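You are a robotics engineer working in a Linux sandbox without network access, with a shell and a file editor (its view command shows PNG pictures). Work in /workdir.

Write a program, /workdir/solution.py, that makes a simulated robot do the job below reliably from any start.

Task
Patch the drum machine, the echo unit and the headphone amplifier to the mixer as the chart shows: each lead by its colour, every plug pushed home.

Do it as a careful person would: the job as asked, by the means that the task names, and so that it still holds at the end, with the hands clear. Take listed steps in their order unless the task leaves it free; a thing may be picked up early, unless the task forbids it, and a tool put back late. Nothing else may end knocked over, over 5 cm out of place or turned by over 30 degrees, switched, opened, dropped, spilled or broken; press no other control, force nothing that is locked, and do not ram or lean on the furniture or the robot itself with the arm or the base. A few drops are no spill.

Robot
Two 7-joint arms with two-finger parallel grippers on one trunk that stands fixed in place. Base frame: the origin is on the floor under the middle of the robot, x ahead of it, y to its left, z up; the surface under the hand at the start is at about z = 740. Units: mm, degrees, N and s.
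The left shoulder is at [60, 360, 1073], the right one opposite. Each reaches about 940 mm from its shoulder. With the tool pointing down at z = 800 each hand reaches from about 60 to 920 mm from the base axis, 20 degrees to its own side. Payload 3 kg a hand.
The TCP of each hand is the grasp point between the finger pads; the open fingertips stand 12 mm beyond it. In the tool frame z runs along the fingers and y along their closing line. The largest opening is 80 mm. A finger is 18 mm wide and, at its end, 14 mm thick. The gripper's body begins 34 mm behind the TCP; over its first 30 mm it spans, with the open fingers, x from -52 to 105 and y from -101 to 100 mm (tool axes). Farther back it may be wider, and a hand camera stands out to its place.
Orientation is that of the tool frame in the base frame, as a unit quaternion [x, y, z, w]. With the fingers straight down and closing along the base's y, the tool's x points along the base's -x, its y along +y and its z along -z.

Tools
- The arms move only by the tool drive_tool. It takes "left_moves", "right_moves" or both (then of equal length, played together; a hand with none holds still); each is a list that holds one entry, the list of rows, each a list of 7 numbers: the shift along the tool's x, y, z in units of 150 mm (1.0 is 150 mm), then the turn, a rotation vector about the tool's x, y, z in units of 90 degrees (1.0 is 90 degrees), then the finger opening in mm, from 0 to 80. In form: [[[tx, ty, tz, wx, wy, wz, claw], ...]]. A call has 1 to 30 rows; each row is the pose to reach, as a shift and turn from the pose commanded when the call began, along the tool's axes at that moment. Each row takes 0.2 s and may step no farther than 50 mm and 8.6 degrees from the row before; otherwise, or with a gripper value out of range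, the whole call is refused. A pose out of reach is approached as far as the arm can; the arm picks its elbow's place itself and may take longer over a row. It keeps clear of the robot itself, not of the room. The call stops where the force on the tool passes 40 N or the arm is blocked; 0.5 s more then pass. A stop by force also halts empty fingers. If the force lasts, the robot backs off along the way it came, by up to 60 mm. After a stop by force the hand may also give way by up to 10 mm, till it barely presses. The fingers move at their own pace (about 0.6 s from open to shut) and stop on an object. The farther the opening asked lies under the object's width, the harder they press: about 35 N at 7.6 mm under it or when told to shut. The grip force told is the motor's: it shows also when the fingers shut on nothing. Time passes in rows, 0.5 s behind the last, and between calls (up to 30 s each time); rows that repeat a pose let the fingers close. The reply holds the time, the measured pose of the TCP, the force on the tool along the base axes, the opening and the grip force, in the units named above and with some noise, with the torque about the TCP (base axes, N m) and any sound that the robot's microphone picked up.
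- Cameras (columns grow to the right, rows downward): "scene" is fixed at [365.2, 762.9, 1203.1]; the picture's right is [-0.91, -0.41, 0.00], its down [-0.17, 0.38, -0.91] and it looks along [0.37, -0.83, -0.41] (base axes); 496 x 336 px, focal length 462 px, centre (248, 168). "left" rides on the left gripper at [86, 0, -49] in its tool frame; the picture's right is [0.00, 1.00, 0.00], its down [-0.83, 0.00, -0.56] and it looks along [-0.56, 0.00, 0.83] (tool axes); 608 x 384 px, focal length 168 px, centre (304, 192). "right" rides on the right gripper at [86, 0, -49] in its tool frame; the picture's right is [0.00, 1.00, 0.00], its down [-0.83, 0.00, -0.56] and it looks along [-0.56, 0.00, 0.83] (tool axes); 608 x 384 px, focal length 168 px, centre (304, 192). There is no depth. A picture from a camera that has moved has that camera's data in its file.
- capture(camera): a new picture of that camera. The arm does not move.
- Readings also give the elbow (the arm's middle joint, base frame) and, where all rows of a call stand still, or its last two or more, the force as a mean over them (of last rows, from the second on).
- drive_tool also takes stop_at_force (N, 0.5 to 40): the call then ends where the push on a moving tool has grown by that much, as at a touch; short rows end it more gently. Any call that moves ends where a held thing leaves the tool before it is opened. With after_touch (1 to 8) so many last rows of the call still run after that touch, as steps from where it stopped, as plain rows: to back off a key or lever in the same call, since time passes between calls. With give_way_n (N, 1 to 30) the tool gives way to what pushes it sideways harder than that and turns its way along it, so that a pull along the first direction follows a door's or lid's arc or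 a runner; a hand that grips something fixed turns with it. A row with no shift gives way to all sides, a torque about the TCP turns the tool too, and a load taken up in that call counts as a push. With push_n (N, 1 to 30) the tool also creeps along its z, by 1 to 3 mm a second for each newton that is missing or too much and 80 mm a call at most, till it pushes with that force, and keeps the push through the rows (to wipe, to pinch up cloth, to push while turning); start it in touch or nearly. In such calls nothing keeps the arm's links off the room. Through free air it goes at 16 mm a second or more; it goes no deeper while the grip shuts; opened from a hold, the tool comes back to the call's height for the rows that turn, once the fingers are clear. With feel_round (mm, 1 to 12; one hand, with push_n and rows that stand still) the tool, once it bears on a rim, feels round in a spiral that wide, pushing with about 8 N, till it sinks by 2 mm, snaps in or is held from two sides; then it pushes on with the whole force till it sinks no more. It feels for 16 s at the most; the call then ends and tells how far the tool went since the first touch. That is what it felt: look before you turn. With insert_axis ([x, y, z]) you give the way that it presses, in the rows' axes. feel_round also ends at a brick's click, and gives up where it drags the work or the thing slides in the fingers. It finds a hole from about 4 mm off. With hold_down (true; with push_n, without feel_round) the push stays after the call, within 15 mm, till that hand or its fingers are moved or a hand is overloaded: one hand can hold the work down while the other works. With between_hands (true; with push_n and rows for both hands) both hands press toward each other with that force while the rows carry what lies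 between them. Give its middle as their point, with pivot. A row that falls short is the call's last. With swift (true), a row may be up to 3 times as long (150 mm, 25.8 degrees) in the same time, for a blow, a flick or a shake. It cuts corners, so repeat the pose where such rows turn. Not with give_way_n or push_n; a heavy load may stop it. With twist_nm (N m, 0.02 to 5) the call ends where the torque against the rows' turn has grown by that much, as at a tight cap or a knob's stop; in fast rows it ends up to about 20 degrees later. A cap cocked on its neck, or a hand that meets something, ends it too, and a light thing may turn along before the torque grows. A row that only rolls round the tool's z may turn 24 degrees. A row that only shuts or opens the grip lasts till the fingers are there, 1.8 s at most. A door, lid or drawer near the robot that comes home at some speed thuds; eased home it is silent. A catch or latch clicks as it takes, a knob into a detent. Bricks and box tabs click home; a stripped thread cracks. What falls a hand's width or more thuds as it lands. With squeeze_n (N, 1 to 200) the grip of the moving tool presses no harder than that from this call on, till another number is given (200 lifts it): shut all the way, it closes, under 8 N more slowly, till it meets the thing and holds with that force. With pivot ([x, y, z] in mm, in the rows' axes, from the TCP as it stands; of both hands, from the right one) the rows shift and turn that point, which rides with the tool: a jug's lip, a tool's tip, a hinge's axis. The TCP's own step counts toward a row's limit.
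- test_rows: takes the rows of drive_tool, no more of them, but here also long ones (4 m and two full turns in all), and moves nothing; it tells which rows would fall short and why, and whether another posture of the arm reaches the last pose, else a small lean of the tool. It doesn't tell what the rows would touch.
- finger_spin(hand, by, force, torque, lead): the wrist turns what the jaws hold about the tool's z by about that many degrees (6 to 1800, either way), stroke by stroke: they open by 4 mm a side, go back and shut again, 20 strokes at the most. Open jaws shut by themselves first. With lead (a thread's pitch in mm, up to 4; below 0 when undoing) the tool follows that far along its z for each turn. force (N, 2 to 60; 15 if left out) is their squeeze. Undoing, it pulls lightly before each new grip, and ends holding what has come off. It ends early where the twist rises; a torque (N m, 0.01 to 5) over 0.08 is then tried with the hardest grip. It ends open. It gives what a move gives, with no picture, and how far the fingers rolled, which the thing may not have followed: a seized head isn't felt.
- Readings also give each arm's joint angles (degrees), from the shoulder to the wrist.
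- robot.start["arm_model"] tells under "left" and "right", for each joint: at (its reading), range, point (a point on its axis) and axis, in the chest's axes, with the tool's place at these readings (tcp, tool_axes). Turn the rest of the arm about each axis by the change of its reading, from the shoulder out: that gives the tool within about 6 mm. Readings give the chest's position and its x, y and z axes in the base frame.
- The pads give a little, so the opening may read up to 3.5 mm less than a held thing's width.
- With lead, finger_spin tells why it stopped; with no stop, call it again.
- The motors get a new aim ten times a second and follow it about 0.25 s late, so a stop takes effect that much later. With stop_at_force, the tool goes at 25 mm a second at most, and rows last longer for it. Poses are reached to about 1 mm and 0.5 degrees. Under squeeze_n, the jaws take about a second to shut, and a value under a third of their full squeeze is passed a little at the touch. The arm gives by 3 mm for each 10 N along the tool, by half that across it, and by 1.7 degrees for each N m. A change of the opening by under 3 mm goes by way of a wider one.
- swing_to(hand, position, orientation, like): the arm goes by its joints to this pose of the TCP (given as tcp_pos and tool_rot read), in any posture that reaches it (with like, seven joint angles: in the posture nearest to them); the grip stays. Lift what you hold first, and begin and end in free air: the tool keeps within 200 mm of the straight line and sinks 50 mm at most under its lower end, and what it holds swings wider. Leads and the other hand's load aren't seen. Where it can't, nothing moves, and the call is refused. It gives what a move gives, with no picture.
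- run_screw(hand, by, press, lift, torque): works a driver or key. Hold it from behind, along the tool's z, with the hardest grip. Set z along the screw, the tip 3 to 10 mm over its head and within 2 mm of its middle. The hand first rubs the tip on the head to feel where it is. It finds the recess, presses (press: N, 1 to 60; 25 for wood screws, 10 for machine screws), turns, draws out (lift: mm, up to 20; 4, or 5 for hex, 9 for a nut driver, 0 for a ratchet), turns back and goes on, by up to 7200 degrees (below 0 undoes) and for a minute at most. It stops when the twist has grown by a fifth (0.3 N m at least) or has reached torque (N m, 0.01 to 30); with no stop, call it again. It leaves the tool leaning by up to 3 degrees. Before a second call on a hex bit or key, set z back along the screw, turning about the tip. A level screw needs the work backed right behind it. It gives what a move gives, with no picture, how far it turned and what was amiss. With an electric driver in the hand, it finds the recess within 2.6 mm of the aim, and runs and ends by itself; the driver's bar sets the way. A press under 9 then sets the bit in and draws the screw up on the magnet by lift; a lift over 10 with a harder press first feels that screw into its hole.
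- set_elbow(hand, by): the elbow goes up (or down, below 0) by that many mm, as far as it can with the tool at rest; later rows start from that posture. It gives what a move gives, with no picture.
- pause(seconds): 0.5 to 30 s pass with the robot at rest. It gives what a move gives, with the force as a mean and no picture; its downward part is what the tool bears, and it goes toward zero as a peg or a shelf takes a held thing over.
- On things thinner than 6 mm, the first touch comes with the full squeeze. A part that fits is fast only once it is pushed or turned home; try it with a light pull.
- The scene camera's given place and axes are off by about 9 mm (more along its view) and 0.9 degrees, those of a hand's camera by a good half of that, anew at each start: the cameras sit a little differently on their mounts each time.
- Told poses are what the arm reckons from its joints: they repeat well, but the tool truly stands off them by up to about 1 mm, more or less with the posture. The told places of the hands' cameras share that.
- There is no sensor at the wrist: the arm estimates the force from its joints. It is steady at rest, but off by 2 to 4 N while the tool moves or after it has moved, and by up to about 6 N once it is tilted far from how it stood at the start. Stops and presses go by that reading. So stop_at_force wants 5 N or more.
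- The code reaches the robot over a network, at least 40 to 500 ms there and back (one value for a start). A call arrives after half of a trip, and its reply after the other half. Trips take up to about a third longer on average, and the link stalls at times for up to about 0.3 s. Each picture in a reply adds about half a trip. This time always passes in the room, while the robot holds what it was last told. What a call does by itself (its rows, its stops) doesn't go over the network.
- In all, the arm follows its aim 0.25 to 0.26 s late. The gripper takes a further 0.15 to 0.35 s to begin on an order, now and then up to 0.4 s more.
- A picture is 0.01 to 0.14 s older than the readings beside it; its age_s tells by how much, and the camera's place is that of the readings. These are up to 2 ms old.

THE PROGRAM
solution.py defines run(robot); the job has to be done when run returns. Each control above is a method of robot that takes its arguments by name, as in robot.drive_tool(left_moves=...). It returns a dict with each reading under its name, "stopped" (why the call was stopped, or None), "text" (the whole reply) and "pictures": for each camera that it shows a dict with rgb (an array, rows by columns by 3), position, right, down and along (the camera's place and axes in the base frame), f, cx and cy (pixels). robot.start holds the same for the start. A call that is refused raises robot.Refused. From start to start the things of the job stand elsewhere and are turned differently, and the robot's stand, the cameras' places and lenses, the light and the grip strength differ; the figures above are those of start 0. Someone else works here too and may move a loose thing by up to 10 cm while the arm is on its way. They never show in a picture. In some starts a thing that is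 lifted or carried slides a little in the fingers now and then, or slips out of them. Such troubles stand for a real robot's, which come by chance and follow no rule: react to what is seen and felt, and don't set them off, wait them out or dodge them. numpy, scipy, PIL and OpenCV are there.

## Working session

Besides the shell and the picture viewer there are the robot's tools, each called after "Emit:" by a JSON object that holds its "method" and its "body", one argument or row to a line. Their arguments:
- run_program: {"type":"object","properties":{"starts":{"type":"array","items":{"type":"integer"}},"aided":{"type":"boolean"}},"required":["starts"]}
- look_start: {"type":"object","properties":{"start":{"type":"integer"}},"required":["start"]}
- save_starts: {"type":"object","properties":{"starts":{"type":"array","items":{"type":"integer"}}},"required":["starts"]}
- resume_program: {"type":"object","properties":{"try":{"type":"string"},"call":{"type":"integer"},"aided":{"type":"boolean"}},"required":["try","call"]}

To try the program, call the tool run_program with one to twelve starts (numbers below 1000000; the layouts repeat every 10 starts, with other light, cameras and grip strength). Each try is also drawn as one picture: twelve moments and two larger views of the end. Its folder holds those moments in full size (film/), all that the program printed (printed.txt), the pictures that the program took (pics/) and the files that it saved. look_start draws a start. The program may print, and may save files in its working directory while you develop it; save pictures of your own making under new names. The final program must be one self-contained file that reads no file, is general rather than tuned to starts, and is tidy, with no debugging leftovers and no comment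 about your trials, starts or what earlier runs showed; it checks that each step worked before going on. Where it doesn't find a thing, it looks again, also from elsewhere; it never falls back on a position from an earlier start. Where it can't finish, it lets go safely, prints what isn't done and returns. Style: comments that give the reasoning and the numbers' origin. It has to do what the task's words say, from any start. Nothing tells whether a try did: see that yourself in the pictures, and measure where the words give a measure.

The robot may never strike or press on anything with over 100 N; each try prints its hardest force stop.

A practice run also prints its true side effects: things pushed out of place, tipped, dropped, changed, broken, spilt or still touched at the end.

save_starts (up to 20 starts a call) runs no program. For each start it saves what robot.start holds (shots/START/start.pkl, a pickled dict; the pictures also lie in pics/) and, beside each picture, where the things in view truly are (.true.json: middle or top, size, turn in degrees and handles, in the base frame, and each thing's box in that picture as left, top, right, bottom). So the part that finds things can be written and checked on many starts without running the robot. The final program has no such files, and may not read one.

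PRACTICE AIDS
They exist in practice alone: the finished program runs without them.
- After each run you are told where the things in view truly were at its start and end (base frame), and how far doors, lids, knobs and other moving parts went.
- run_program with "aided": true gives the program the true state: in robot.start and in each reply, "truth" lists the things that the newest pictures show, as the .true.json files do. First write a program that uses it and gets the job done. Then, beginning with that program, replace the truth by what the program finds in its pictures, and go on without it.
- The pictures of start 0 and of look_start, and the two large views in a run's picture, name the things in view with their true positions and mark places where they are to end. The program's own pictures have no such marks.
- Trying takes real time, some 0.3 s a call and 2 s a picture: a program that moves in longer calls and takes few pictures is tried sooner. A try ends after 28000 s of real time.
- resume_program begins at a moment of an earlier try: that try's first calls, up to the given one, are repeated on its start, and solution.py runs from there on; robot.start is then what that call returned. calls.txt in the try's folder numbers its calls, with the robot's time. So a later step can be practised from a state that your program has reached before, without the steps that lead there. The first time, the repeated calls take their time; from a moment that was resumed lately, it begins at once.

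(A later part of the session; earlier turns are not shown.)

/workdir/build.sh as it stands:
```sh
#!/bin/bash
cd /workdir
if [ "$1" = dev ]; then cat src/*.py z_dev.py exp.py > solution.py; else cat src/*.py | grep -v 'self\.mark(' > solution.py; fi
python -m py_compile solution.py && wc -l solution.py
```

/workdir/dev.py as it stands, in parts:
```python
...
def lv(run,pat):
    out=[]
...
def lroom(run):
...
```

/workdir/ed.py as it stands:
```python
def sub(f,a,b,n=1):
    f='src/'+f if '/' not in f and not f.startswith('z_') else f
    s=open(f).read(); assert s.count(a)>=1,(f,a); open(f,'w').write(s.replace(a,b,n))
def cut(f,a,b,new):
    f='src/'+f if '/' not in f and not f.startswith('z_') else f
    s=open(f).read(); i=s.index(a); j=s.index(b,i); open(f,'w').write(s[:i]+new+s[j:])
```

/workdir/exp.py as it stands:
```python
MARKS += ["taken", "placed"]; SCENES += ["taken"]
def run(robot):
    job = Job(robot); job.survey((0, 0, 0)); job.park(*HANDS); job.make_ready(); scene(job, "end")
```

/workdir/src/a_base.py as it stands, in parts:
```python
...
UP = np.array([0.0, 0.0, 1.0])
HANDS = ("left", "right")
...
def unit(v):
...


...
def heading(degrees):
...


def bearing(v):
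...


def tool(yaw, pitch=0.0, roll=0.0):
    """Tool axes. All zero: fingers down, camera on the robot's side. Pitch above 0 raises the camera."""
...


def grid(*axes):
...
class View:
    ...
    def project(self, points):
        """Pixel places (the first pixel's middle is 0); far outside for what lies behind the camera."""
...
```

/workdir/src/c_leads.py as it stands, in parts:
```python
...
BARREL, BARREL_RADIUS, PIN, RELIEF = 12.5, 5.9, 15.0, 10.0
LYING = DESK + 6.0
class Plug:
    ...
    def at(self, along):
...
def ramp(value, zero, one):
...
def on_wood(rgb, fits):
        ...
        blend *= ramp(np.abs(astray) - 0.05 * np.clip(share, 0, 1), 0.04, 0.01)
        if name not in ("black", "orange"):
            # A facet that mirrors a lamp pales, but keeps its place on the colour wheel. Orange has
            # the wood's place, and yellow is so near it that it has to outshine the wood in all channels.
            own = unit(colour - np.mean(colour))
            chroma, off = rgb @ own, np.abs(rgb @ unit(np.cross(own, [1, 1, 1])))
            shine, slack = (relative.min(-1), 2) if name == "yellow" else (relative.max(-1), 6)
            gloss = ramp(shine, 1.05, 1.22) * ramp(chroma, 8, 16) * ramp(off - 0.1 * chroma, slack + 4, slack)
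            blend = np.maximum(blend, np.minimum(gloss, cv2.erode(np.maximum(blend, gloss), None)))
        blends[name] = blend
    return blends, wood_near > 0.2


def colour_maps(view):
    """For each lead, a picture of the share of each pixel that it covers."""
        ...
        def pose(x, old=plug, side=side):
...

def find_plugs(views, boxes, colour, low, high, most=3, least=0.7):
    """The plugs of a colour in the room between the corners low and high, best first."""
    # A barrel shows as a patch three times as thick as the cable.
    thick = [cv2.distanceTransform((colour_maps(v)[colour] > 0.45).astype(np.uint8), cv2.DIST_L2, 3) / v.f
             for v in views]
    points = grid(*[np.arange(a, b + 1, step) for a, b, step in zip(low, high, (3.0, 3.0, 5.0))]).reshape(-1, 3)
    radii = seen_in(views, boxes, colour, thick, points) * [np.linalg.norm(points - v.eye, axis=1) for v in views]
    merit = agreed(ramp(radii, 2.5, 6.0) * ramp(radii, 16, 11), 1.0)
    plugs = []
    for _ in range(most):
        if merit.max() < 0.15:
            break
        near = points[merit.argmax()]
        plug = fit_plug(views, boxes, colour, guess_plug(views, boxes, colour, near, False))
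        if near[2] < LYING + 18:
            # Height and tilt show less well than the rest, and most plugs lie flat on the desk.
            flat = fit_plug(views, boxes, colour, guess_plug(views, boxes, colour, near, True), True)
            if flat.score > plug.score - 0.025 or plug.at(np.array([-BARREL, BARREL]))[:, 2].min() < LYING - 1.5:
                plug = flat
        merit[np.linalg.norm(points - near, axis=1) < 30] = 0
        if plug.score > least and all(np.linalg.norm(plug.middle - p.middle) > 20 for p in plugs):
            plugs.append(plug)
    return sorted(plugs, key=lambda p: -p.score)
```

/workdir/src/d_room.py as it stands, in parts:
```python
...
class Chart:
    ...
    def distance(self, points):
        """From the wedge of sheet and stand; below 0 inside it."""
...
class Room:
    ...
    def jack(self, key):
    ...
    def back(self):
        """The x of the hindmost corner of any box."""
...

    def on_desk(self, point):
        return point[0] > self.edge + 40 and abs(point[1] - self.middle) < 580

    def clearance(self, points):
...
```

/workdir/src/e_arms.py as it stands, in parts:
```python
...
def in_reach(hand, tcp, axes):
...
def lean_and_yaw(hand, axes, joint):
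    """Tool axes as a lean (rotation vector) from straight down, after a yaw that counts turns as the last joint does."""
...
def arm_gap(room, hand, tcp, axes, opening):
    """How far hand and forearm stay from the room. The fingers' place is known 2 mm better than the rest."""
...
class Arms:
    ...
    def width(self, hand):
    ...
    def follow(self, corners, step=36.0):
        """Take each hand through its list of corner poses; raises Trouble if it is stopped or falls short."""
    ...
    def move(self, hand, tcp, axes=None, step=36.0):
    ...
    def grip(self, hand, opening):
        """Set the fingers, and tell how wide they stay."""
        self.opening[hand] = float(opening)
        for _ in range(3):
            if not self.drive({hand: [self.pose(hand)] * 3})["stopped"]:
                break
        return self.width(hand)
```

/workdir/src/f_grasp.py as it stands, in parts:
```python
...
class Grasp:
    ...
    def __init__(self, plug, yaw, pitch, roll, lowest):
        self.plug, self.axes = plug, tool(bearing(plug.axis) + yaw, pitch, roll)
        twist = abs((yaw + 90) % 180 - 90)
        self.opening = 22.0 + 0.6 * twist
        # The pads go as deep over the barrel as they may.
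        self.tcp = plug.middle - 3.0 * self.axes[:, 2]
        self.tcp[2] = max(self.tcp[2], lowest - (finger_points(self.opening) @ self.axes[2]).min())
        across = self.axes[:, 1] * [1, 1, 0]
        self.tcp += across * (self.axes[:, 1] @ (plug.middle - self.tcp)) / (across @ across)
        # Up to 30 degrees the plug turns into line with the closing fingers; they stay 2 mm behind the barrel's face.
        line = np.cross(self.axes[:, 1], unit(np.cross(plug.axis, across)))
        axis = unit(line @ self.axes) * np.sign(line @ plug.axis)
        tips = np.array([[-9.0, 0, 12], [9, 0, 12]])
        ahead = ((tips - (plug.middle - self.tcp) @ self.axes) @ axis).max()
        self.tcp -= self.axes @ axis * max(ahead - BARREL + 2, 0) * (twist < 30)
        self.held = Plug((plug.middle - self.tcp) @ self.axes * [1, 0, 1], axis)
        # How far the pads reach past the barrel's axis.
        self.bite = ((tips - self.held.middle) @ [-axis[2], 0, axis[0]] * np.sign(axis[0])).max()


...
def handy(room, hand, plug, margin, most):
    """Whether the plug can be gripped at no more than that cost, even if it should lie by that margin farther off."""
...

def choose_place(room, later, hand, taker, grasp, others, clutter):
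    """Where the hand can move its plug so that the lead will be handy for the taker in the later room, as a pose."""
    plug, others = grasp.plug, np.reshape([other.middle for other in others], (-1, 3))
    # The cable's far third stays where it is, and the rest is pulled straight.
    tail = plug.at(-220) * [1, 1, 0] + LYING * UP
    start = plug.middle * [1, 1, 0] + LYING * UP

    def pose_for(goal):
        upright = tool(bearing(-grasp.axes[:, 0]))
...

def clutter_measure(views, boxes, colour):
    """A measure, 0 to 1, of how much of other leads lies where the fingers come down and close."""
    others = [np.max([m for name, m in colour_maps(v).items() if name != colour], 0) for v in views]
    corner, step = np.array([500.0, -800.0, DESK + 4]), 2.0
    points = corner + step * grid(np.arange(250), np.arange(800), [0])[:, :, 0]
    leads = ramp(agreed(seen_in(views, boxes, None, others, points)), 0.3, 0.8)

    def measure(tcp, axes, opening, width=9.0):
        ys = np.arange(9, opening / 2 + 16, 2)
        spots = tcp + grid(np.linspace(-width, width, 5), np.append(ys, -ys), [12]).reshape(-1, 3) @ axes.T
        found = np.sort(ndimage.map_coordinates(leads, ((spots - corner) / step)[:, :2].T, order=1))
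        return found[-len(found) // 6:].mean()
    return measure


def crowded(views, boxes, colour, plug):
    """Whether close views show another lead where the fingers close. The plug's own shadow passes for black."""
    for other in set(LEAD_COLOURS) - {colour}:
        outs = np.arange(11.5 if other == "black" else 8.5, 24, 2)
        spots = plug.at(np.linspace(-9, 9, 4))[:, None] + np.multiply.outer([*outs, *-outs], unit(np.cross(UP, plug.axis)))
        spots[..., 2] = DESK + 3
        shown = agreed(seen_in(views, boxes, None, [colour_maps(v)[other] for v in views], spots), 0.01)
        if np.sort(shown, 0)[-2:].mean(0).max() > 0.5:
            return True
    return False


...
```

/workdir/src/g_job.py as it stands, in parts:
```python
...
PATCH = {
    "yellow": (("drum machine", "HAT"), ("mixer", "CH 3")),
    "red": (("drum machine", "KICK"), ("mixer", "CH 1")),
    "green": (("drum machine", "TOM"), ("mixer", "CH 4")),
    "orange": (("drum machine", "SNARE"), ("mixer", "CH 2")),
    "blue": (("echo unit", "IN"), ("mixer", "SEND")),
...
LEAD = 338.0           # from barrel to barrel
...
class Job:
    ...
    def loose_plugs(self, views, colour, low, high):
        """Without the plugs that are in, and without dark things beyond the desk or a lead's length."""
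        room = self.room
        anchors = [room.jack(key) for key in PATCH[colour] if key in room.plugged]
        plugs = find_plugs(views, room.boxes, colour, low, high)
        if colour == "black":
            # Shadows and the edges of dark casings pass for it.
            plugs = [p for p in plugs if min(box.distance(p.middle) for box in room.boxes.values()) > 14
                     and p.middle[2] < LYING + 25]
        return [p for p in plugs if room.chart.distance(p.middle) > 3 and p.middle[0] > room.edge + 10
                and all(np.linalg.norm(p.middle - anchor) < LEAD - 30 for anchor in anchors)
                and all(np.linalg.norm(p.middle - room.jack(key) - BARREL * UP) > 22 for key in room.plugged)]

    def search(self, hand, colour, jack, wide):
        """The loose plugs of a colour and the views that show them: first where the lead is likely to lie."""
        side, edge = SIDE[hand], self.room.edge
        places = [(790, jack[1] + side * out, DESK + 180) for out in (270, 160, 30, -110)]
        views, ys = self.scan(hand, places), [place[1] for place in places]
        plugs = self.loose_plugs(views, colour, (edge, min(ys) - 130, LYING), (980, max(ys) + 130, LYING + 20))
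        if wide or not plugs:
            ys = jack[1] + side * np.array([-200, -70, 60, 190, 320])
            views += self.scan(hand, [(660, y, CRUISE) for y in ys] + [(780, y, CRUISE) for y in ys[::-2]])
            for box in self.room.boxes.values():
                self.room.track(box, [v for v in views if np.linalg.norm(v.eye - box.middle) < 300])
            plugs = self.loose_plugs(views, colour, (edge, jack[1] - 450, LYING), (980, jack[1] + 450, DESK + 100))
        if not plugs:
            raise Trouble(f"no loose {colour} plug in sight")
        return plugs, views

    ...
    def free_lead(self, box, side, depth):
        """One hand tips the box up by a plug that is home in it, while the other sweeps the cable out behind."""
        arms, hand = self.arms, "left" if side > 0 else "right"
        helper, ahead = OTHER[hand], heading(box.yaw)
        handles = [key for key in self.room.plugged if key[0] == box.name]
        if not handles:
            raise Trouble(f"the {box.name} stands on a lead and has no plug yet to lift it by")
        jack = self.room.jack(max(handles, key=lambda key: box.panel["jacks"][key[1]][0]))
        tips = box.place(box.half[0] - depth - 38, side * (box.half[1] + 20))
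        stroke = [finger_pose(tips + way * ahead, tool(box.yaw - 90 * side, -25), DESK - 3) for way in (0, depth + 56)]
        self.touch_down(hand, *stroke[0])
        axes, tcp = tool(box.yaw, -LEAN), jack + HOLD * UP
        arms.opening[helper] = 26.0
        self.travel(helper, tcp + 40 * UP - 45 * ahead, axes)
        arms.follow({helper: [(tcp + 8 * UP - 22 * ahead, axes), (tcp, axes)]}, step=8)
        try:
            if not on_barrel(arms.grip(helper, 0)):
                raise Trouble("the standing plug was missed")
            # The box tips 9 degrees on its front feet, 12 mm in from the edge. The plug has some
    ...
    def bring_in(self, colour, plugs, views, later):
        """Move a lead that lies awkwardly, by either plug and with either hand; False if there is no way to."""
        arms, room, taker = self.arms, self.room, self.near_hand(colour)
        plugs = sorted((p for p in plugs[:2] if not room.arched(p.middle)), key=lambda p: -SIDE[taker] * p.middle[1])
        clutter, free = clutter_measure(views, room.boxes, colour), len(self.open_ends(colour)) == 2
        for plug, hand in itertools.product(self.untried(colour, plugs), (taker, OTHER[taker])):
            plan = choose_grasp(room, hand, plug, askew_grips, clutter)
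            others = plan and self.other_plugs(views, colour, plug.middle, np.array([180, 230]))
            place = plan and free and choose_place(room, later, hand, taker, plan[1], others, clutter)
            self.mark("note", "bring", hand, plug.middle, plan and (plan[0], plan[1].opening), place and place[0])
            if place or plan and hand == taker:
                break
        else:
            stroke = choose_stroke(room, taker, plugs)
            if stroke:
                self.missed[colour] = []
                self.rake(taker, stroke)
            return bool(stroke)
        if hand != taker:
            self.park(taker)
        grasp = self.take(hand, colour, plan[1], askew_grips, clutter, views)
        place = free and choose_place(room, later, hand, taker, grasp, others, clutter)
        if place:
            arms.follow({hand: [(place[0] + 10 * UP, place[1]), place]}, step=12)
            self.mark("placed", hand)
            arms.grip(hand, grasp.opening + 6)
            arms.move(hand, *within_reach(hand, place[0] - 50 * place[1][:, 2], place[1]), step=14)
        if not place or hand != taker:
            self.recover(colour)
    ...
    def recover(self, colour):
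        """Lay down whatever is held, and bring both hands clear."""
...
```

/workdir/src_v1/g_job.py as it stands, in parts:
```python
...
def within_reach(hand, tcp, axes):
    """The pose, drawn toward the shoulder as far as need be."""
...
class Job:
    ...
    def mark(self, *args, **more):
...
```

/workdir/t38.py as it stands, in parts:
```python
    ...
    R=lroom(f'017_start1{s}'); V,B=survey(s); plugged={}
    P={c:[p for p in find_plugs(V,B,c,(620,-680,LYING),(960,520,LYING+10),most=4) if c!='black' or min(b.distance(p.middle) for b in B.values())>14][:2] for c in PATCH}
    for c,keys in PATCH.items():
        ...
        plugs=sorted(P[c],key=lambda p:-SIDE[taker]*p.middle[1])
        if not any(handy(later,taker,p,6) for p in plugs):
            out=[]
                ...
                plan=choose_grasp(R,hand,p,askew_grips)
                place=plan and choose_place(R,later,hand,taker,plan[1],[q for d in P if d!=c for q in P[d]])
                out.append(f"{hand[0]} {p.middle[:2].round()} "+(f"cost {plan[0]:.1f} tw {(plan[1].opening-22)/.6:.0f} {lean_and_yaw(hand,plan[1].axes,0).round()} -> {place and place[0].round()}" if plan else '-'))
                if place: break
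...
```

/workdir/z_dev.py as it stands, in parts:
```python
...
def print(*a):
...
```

View /workdir/v/a.png

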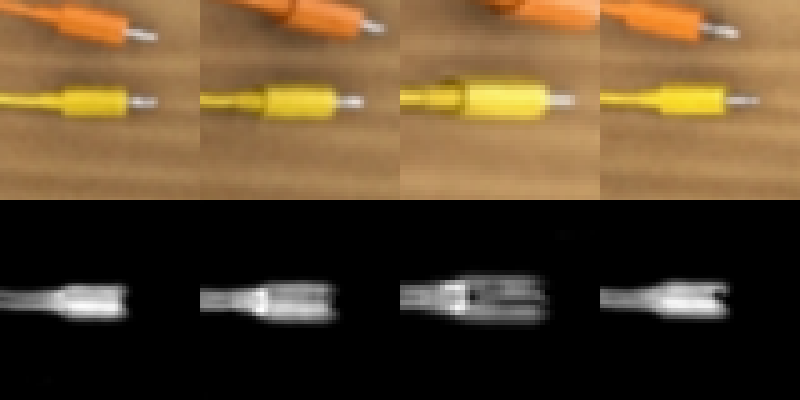

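```bash
cd /workdir && python - <<'E'
exec(open('dev.py').read())
for n in (17,18,19,20):
    v=lv('025_start17',f'v{n:03d}')[0]; u=v.project([848,240,746.]).round().astype(int)
    print(n,v.white,v.rgb[u[1]-5:u[1]+6,u[0]].astype(int).tolist(), colour_maps(v)['yellow'][u[1]-5:u[1]+6,u[0]])
E
```

```text
17 [1.02 1.02 0.96] [[150, 113, 45], [187, 149, 44], [219, 185, 45], [255, 233, 70], [255, 233, 60], [255, 228, 49], [249, 216, 33], [249, 215, 41], [242, 208, 65], [173, 138, 39], [162, 123, 57]] [0.25 0.63 0.73 0.62 0.71 0.87 1.   0.9  0.65 0.57 0.21]
18 [1.02 1.02 0.96] [[132, 97, 54], [147, 111, 42], [176, 141, 35], [219, 189, 50], [239, 208, 53], [241, 208, 50], [234, 201, 40], [223, 189, 32], [217, 180, 43], [183, 145, 42], [144, 109, 37]] [0.04 0.42 0.72 0.72 0.75 0.8  0.92 0.98 0.83 0.67 0.44]
19 [1.02 1.02 0.96] [[120, 91, 43], [141, 110, 38], [182, 150, 45], [224, 193, 60], [243, 213, 69], [245, 214, 65], [241, 209, 58], [226, 194, 40], [221, 191, 47], [193, 162, 50], [150, 119, 43]] [0.06 0.47 0.6  0.58 0.55 0.6  0.7  0.85 0.77 0.62 0.43]
20 [1.02 1.02 0.96] [[149, 117, 51], [174, 142, 50], [200, 174, 57], [255, 243, 116], [255, 246, 112], [255, 240, 97], [249, 225, 69], [252, 223, 70], [240, 205, 81], [185, 146, 59], [183, 140, 79]] [0.14 0.46 0.38 0.3  0.5  0.22 0.28 0.51 0.41 0.32 0.07]
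```

```bash
cd /workdir && python - <<'E'
from ed import *
sub('c_leads.py','''            blend = np.maximum(blend, np.minimum(gloss, cv2.erode(np.maximum(blend, gloss), None)))
''','''            if name == "yellow":
                # In a sheen it pales toward the wood's hue, but is both brighter and more colourful than that.
                vivid = ramp(relative[..., 1], 1.15, 1.55) * ramp(chroma / np.maximum(rgb / relative @ own, 1), 1.1, 1.4)
                blend = np.maximum(blend, vivid * ramp(off - 0.1 * chroma, 10, 5))
            blend = np.maximum(blend, np.minimum(gloss, cv2.erode(np.maximum(blend, gloss), None)))
''')
E
cat > t39.py <<'E'
# scores of all plugs in the make_ready scans (or first scans) of a run
exec(open('dev.py').read())
import sys
for r in sys.argv[1:]:
    R=lroom(r); V=lv(r,'v*_scan'); line=[]
    for hand in HANDS:
        W=[v for v in V if v.hand==hand][:5]; ys=[v.tcp[1] for v in W]
        for c in PATCH:
            if (PATCH[c][0][0]=='drum machine')==(hand=='left'):
                P=find_plugs(W,R.boxes,c,(560,min(ys)-130,LYING),(980,max(ys)+130,LYING+20),least=0.5)
                line.append(c[:3]+' '+'/'.join(f'{p.score:.2f}' for p in P))
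    print(r,' | '.join(line),flush=True)
E
(python t39.py 025_start1{0,4,5} > v/o1 & python t39.py 025_start1{7,8,9} > v/o2; wait; cat v/o1 v/o2)
```

```text
025_start10 yel 0.96/0.96/0.71 | red 0.96/0.93 | gre 0.96/0.96 | ora 0.96/0.95 | blu 0.97/0.96/0.54 | pur 0.96/0.95 | pin 0.93/0.92 | bla 0.92/0.89
025_start14 yel 0.94/0.93 | red 0.97/0.95 | gre 0.97/0.95 | ora 0.95/0.92 | blu 0.96/0.95 | pur 0.96/0.96 | pin 0.95/0.92/0.54 | bla 0.88/0.72
025_start15 yel 0.96/0.94 | red 0.97/0.89 | gre 0.97/0.96 | ora 0.95/0.95 | blu 0.93/0.93 | pur 0.97/0.94 | pin 0.95/0.94 | bla 0.91/0.89
025_start17 yel 0.95/0.94/0.62 | red 0.96/0.95 | gre 0.98/0.95 | ora 0.96/0.88 | blu 0.95/0.91 | pur 0.97/0.95 | pin 0.94/0.93 | bla 0.89/0.85/0.70
025_start18 yel 0.96/0.93/0.67 | red 0.96/0.93 | gre 0.98/0.96 | ora 0.96/0.93 | blu 0.96/0.96/0.61 | pur 0.97/0.96 | pin 0.95/0.94/0.89 | bla 0.96/0.90/0.80
025_start19 yel 0.96/0.96/0.66 | red 0.97/0.94 | gre 0.97/0.95 | ora 0.96/0.96 | blu 0.95/0.95/0.67 | pur 0.96/0.95 | pin 0.95/0.95 | bla 0.92/0.89
```

```bash
cd /workdir && cat > t40.py <<'E'
exec(open('dev.py').read())
import sys
for a in sys.argv[1:]:
    r,c=a.split(':'); R=lroom(r); hand='left' if PATCH[c][0][0]=='drum machine' else 'right'
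    W=[v for v in lv(r,'v*_scan') if v.hand==hand][:5]; ys=[v.tcp[1] for v in W]
    P=find_plugs(W,R.boxes,c,(560,min(ys)-130,LYING),(980,max(ys)+130,LYING+20),least=0.5)
    print(a,[v.name for v in W][0],*[f'{p.middle} b{bearing(p.axis):.0f} z{p.axis[2]:.2f} s{p.score:.2f} chart{R.chart.distance(p.middle):.0f};' for p in P])
E
python t40.py 025_start18:pink 025_start18:black 025_start10:yellow 025_start14:black 025_start17:black 025_start19:blue 025_start18:yellow
```

```text
025_start18:pink v022_r_scan [ 824.08 -517.59  746.  ] b-94 z0.00 s0.95 chart112; [ 841.01 -184.34  746.  ] b87 z0.00 s0.94 chart60; [916.48 -46.45 776.65] b52 z-0.48 s0.89 chart3;
025_start18:black v022_r_scan [ 877.96 -160.38  746.  ] b92 z0.00 s0.96 chart26; [ 886.82 -492.92  746.  ] b-89 z0.00 s0.90 chart58; [913.45 -47.07 753.6 ] b-121 z0.47 s0.80 chart-5;
025_start10:yellow v017_l_scan [811.11 -66.96 746.  ] b-109 z0.00 s0.96 chart98; [927.77 246.39 746.  ] b74 z0.00 s0.96 chart81; [923.45 -61.47 752.7 ] b-72 z-0.14 s0.71 chart1;
025_start14:black v031_r_scan [ 887.11 -409.23  746.  ] b-86 z0.00 s0.88 chart175; [ 834.71 -659.79  751.53] b67 z-0.54 s0.72 chart411;
025_start17:black v049_r_scan [ 869.67 -198.46  746.  ] b97 z0.00 s0.89 chart46; [ 909.83 -529.53  746.  ] b-83 z0.00 s0.85 chart95; [ 719.14 -456.74  746.  ] b89 z0.00 s0.70 chart200;
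025_start19:blue v031_r_scan [ 741.3  -550.16  746.  ] b-92 z0.00 s0.95 chart374; [ 749.53 -216.44  746.  ] b88 z0.00 s0.95 chart211; [ 742.21 -523.    746.  ] b-88 z0.00 s0.67 chart353;
025_start18:yellow v017_l_scan [784.91 357.3  746.  ] b98 z0.00 s0.96 chart394; [830.62  27.14 746.  ] b-81 z0.00 s0.93 chart81; [908.58 -28.07 758.49] b-170 z-0.83 s0.67 chart1;
```

```bash
cd /workdir && python - <<'E'
from ed import *
f='c_leads.py'
sub(f,'''def find_plugs(views, boxes, colour, low, high, most=3, least=0.7):
    """The plugs of a colour in the room between the corners low and high, best first."""''','''def find_plugs(views, boxes, colour, low, high, possible=lambda points: True, least=0.7):
    """The plugs of a colour at possible places between the corners low and high, best first."""''')
sub(f,'ramp(radii, 16, 11), 1.0)','ramp(radii, 16, 11), 1.0) * possible(points)')
sub(f,'for _ in range(most):','for _ in range(3):')
sub(f,'if plug.score > least and all(','if plug.score > least and possible(plug.middle) and all(')
f='g_job.py'
cut(f,'''        """Without the plugs that are in,''','''    def search(self''','''        """Without the plugs that are in, the chart's print, and dark things beyond the desk or a lead's length."""
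        room = self.room

        def possible(points):
            fine = (room.chart.distance(points) > 8) & room.on_desk(points, 10)
            for key, plugged in room.plugged.items():
                gap = np.linalg.norm(points - room.jack(key) - BARREL * UP, axis=-1)
                fine &= (gap > 22) & ((gap < LEAD - 30) | (plugged != colour))
            if colour == "black":
                # Shadows and the edges of dark casings pass for it.
                fine &= (np.min([box.distance(points) for box in room.boxes.values()], 0) > 14) & (points[..., 2] < LYING + 25)
            return fine
        return find_plugs(views, room.boxes, colour, low, high, possible)

''')
sub('d_room.py','''    def on_desk(self, point):
        return point[0] > self.edge + 40 and abs(point[1] - self.middle) < 580
''','''    def on_desk(self, points, margin):
        return (points[..., 0] > self.edge + margin) & (np.abs(points[..., 1] - self.middle) < 635 - margin)
''')
f='f_grasp.py'
sub(f,'''        self.plug, self.axes = plug, tool(bearing(plug.axis) + yaw, pitch, roll)
''','''        self.plug, self.angles = plug, np.array([bearing(plug.axis) + yaw, pitch, roll])
        self.axes = tool(*self.angles)
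''')
cut(f,'def choose_place','def clutter_measure','''def choose_place(room, later, hand, taker, grasp, axis, others, clutter):
    """The way for a hand that holds a plug, pointing along axis, to where it will be handy for the taker in the later room."""
    plug, others = grasp.plug, np.reshape([other.middle for other in others], (-1, 3))
    # The cable's far third stays where it is, and the rest is pulled straight.
    start, tail = plug.at(np.array([0, -220])) * [1, 1, 0] + LYING * UP

    def way_to(goal):
        """The hand rights itself and turns the plug into line with its cable, as far as it can."""
        askew = (bearing(goal - tail) - bearing(axis) + 180) % 360 - 180
        for turned, righted in ((1, 0.6), (1, 0), (0.5, 0.3), (0, 0.5), (0, 0)):
            change = np.array([turned * askew, *-righted * grasp.angles[1:]])
            way = [(grasp.tcp + k * (goal - start) + 20 * UP, tool(*grasp.angles + k * k * change)) for k in (0.35, 0.7, 1)]
            if all(in_reach(hand, *pose) and arm_gap(room, hand, pose[0] - 5 * UP, pose[1], grasp.opening) > 4 for pose in way):
                return way, heading(bearing(goal - tail) - 0.7 * (1 - turned) * askew)
        return None, None

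    def cost(goal):
        """The lead should cross few others, pass 32 mm from their plugs, and its plug lie on no cable."""
        along = np.clip((others - tail) @ unit(goal - tail), 0, np.linalg.norm(goal - tail) + 25)
        gaps = np.linalg.norm(tail + np.outer(along, unit(goal - tail)) - others, axis=1)
        covered = clutter(goal, tool(bearing(goal - tail)), 22)
        return np.linalg.norm((goal - start) * [2, 1, 1]) + 12 * np.maximum(32 - gaps, 0).sum() + 70 * covered

    goals = [goal for goal in start + grid(np.arange(-180, 121, 12), np.arange(-192, 193, 24), [0]).reshape(-1, 3)
             if room.on_desk(goal, 55) and np.linalg.norm(goal - tail) > 205 and np.linalg.norm(goal - start) > 25]
    for goal in sorted(goals, key=cost)[:120]:
        way, released = way_to(goal)
        if way and handy(later, taker, Plug(goal, released), 10, 5):
            return way
    # Pulled along by this plug, the lead brings its other plug nearer.
    along = [start + far * heading(bearing(plug.axis) + angle) for far in (140, 100, 60) for angle in (0, 15, -15, 30, -30)]
    return next(filter(None, (way_to(goal)[0] for goal in along if room.on_desk(goal, 55))), None)


''')
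f='g_job.py'
cut(f,'''            place = plan and free and choose_place''','''        else:
            stroke =''','''            way = plan and free and choose_place(room, later, hand, taker, plan[1], plug.axis, others, clutter)
            self.mark("note", "bring", hand, plug.middle, plan and (round(plan[0], 1), plan[1].angles), way and way[-1][0])
            if way or plan and hand == taker:
                break
''')
cut(f,'''        place = free and choose_place''','''        return True

    def make_ready''','''        # Held across its corners, the barrel has kept its direction.
        axis = grasp.axes @ grasp.held.axis if arms.width(hand) < 15 else grasp.plug.axis
        way = free and choose_place(room, later, hand, taker, grasp, axis, others, clutter)
        if way:
            tcp, axes = way[-1]
            self.mark("note", "place", tcp, lean_and_yaw(hand, axes, 0))
            arms.follow({hand: way + [(tcp - 5 * UP, axes)]}, step=12)
            self.mark("placed", hand)
            arms.grip(hand, grasp.opening + 6)
            arms.move(hand, *within_reach(hand, tcp - 45 * axes[:, 2], axes), step=14)
        if not way or hand != taker:
            self.recover(colour)
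''')
E
sed -i 's/,most=4)/)/' t35.py t38.py
sed -i 's/place=plan and choose_place(R,later,hand,taker,plan\[1\],\[q for d in P if d!=c for q in P\[d\]\])/place=plan and choose_place(R,later,hand,taker,plan[1],plan[1].axes@plan[1].held.axis,[q for d in P if d!=c for q in P[d]],clutter_measure(V,B,c))/; s/{place and place\[0\].round()}/{place and (place[-1][0].round(),lean_and_yaw(hand,place[-1][1],0).round())}/; s/handy(later,taker,p,6)/handy(later,taker,p,5,6.5)/' t38.py
(python t38.py 0 1 2 3 4 > v/o1 & python t38.py 5 6 7 8 9 > v/o2; wait; cat v/o1 v/o2)
```

```text
0 | yellow | l [927. 248.] cost 6.3 tw 64 [   7.  -39.    0. -169.] -> (array([913., 271., 776.]), array([   7.,  -39.,    0., -169.])) | 1.4s
1 | black | r [ 880. -446.] cost 1.0 tw 24 [-18. -10.   0. 119.] -> (array([ 843., -445.,  776.]), array([ -8.,  -2.,   0., 104.])) | 0.8s
3 | green | l [908. 412.] cost 2.1 tw 32 [  28.  -22.    0. -128.] -> (array([895., 435., 776.]), array([  28.,  -22.,    0., -128.])) | 0.9s
4 | green | l [930. 358.] cost 3.7 tw 40 [  22.  -33.    0. -141.] -> (array([916., 381., 778.]), array([  22.,  -33.,    0., -141.])) | 2.1s
5 | green | l [913. 204.] cost 4.8 tw 56 [  15.  -37.    0. -158.] -> (array([899., 228., 776.]), array([  15.,  -37.,    0., -158.])) | 1.8s
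5 | black | r [ 876. -229.] cost 1.9 tw 32 [-24. -19.   0. 128.] -> (array([825., -97., 776.]), array([-12.,  -9.,   0., 128.])) | 1.2s
6 | green | l [872. 316.] cost 0.9 tw 8 [-14.  -6.   0.  99.] -> (array([859., 341., 777.]), array([-6., -2.,  0., 92.])) | 0.8s
7 | black | r [ 911. -529.] cost 4.2 tw 40 [-24. -32.   0. 139.] -> (array([ 885., -552.,  778.]), array([-12., -16.,   0., 138.])) | 1.5s
8 | black | r [ 887. -493.] cost 3.3 tw 48 [ 21. -21.   0.  45.] -> (array([ 790., -471.,  776.]), array([11., -5.,  0., 66.])) | 3.0s
9 | green | l [881. 201.] cost 1.4 tw 24 [-27. -13.   0. -65.] -> (array([857., 323., 776.]), array([-12.,  -1.,   0., -85.])) | 2.4s
```

```bash
cd /workdir && python - <<'E'
from ed import *
sub('f_grasp.py','''        if way and handy(later, taker, Plug(goal, released), 10, 5):''','''        # Friction holds the plug at much of its twist, but it may spring back.
        if way and all(handy(later, taker, Plug(goal, line), 10, 5) for line in (goal - tail, released)):''')
E
(python t38.py 0 1 2 3 4 > v/o1 & python t38.py 5 6 7 8 9 > v/o2; wait; cat v/o1 v/o2)
```

```text
0 | yellow | l [927. 248.] cost 6.3 tw 64 [   7.  -39.    0. -169.] -> (array([841., 247., 776.]), array([  23.,  -16.,    0., -126.])) | 3.7s
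1 | black | r [ 880. -446.] cost 1.0 tw 24 [-18. -10.   0. 119.] -> (array([ 843., -445.,  776.]), array([ -8.,  -2.,   0., 104.])) | 1.0s
3 | green | l [908. 412.] cost 2.1 tw 32 [  28.  -22.    0. -128.] -> (array([871., 411., 776.]), array([  23.,   -7.,    0., -107.])) | 2.3s
4 | green | l [930. 358.] cost 3.7 tw 40 [  22.  -33.    0. -141.] -> (array([868., 429., 778.]), array([  25.,  -13.,    0., -112.])) | 3.9s
5 | green | l [913. 204.] cost 4.8 tw 56 [  15.  -37.    0. -158.] -> (array([863., 324., 776.]), array([  23.,  -16.,    0., -124.])) | 4.8s
5 | black | r [ 876. -229.] cost 1.9 tw 32 [-24. -19.   0. 128.] -> (array([825., -97., 776.]), array([-12.,  -9.,   0., 128.])) | 1.4s
6 | green | l [872. 316.] cost 0.9 tw 8 [-14.  -6.   0.  99.] -> (array([859., 341., 777.]), array([-6., -2.,  0., 92.])) | 0.9s
7 | black | r [ 911. -529.] cost 4.2 tw 40 [-24. -32.   0. 139.] -> (array([ 861., -528.,  778.]), array([-25., -12.,   0., 111.])) | 2.8s
8 | black | r [ 887. -493.] cost 3.3 tw 48 [ 21. -21.   0.  45.] -> (array([ 790., -471.,  776.]), array([11., -5.,  0., 66.])) | 2.9s
9 | green | l [881. 201.] cost 1.4 tw 24 [-27. -13.   0. -65.] -> (array([857., 323., 776.]), array([-12.,  -1.,   0., -85.])) | 3.2s
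```

```bash
cd /workdir && : > exp.py && ./build.sh dev && python -m pyflakes solution.py 2>/dev/null | head; rm -rf src_v4; cp -r src src_v4
```

```text
1809 solution.py
```

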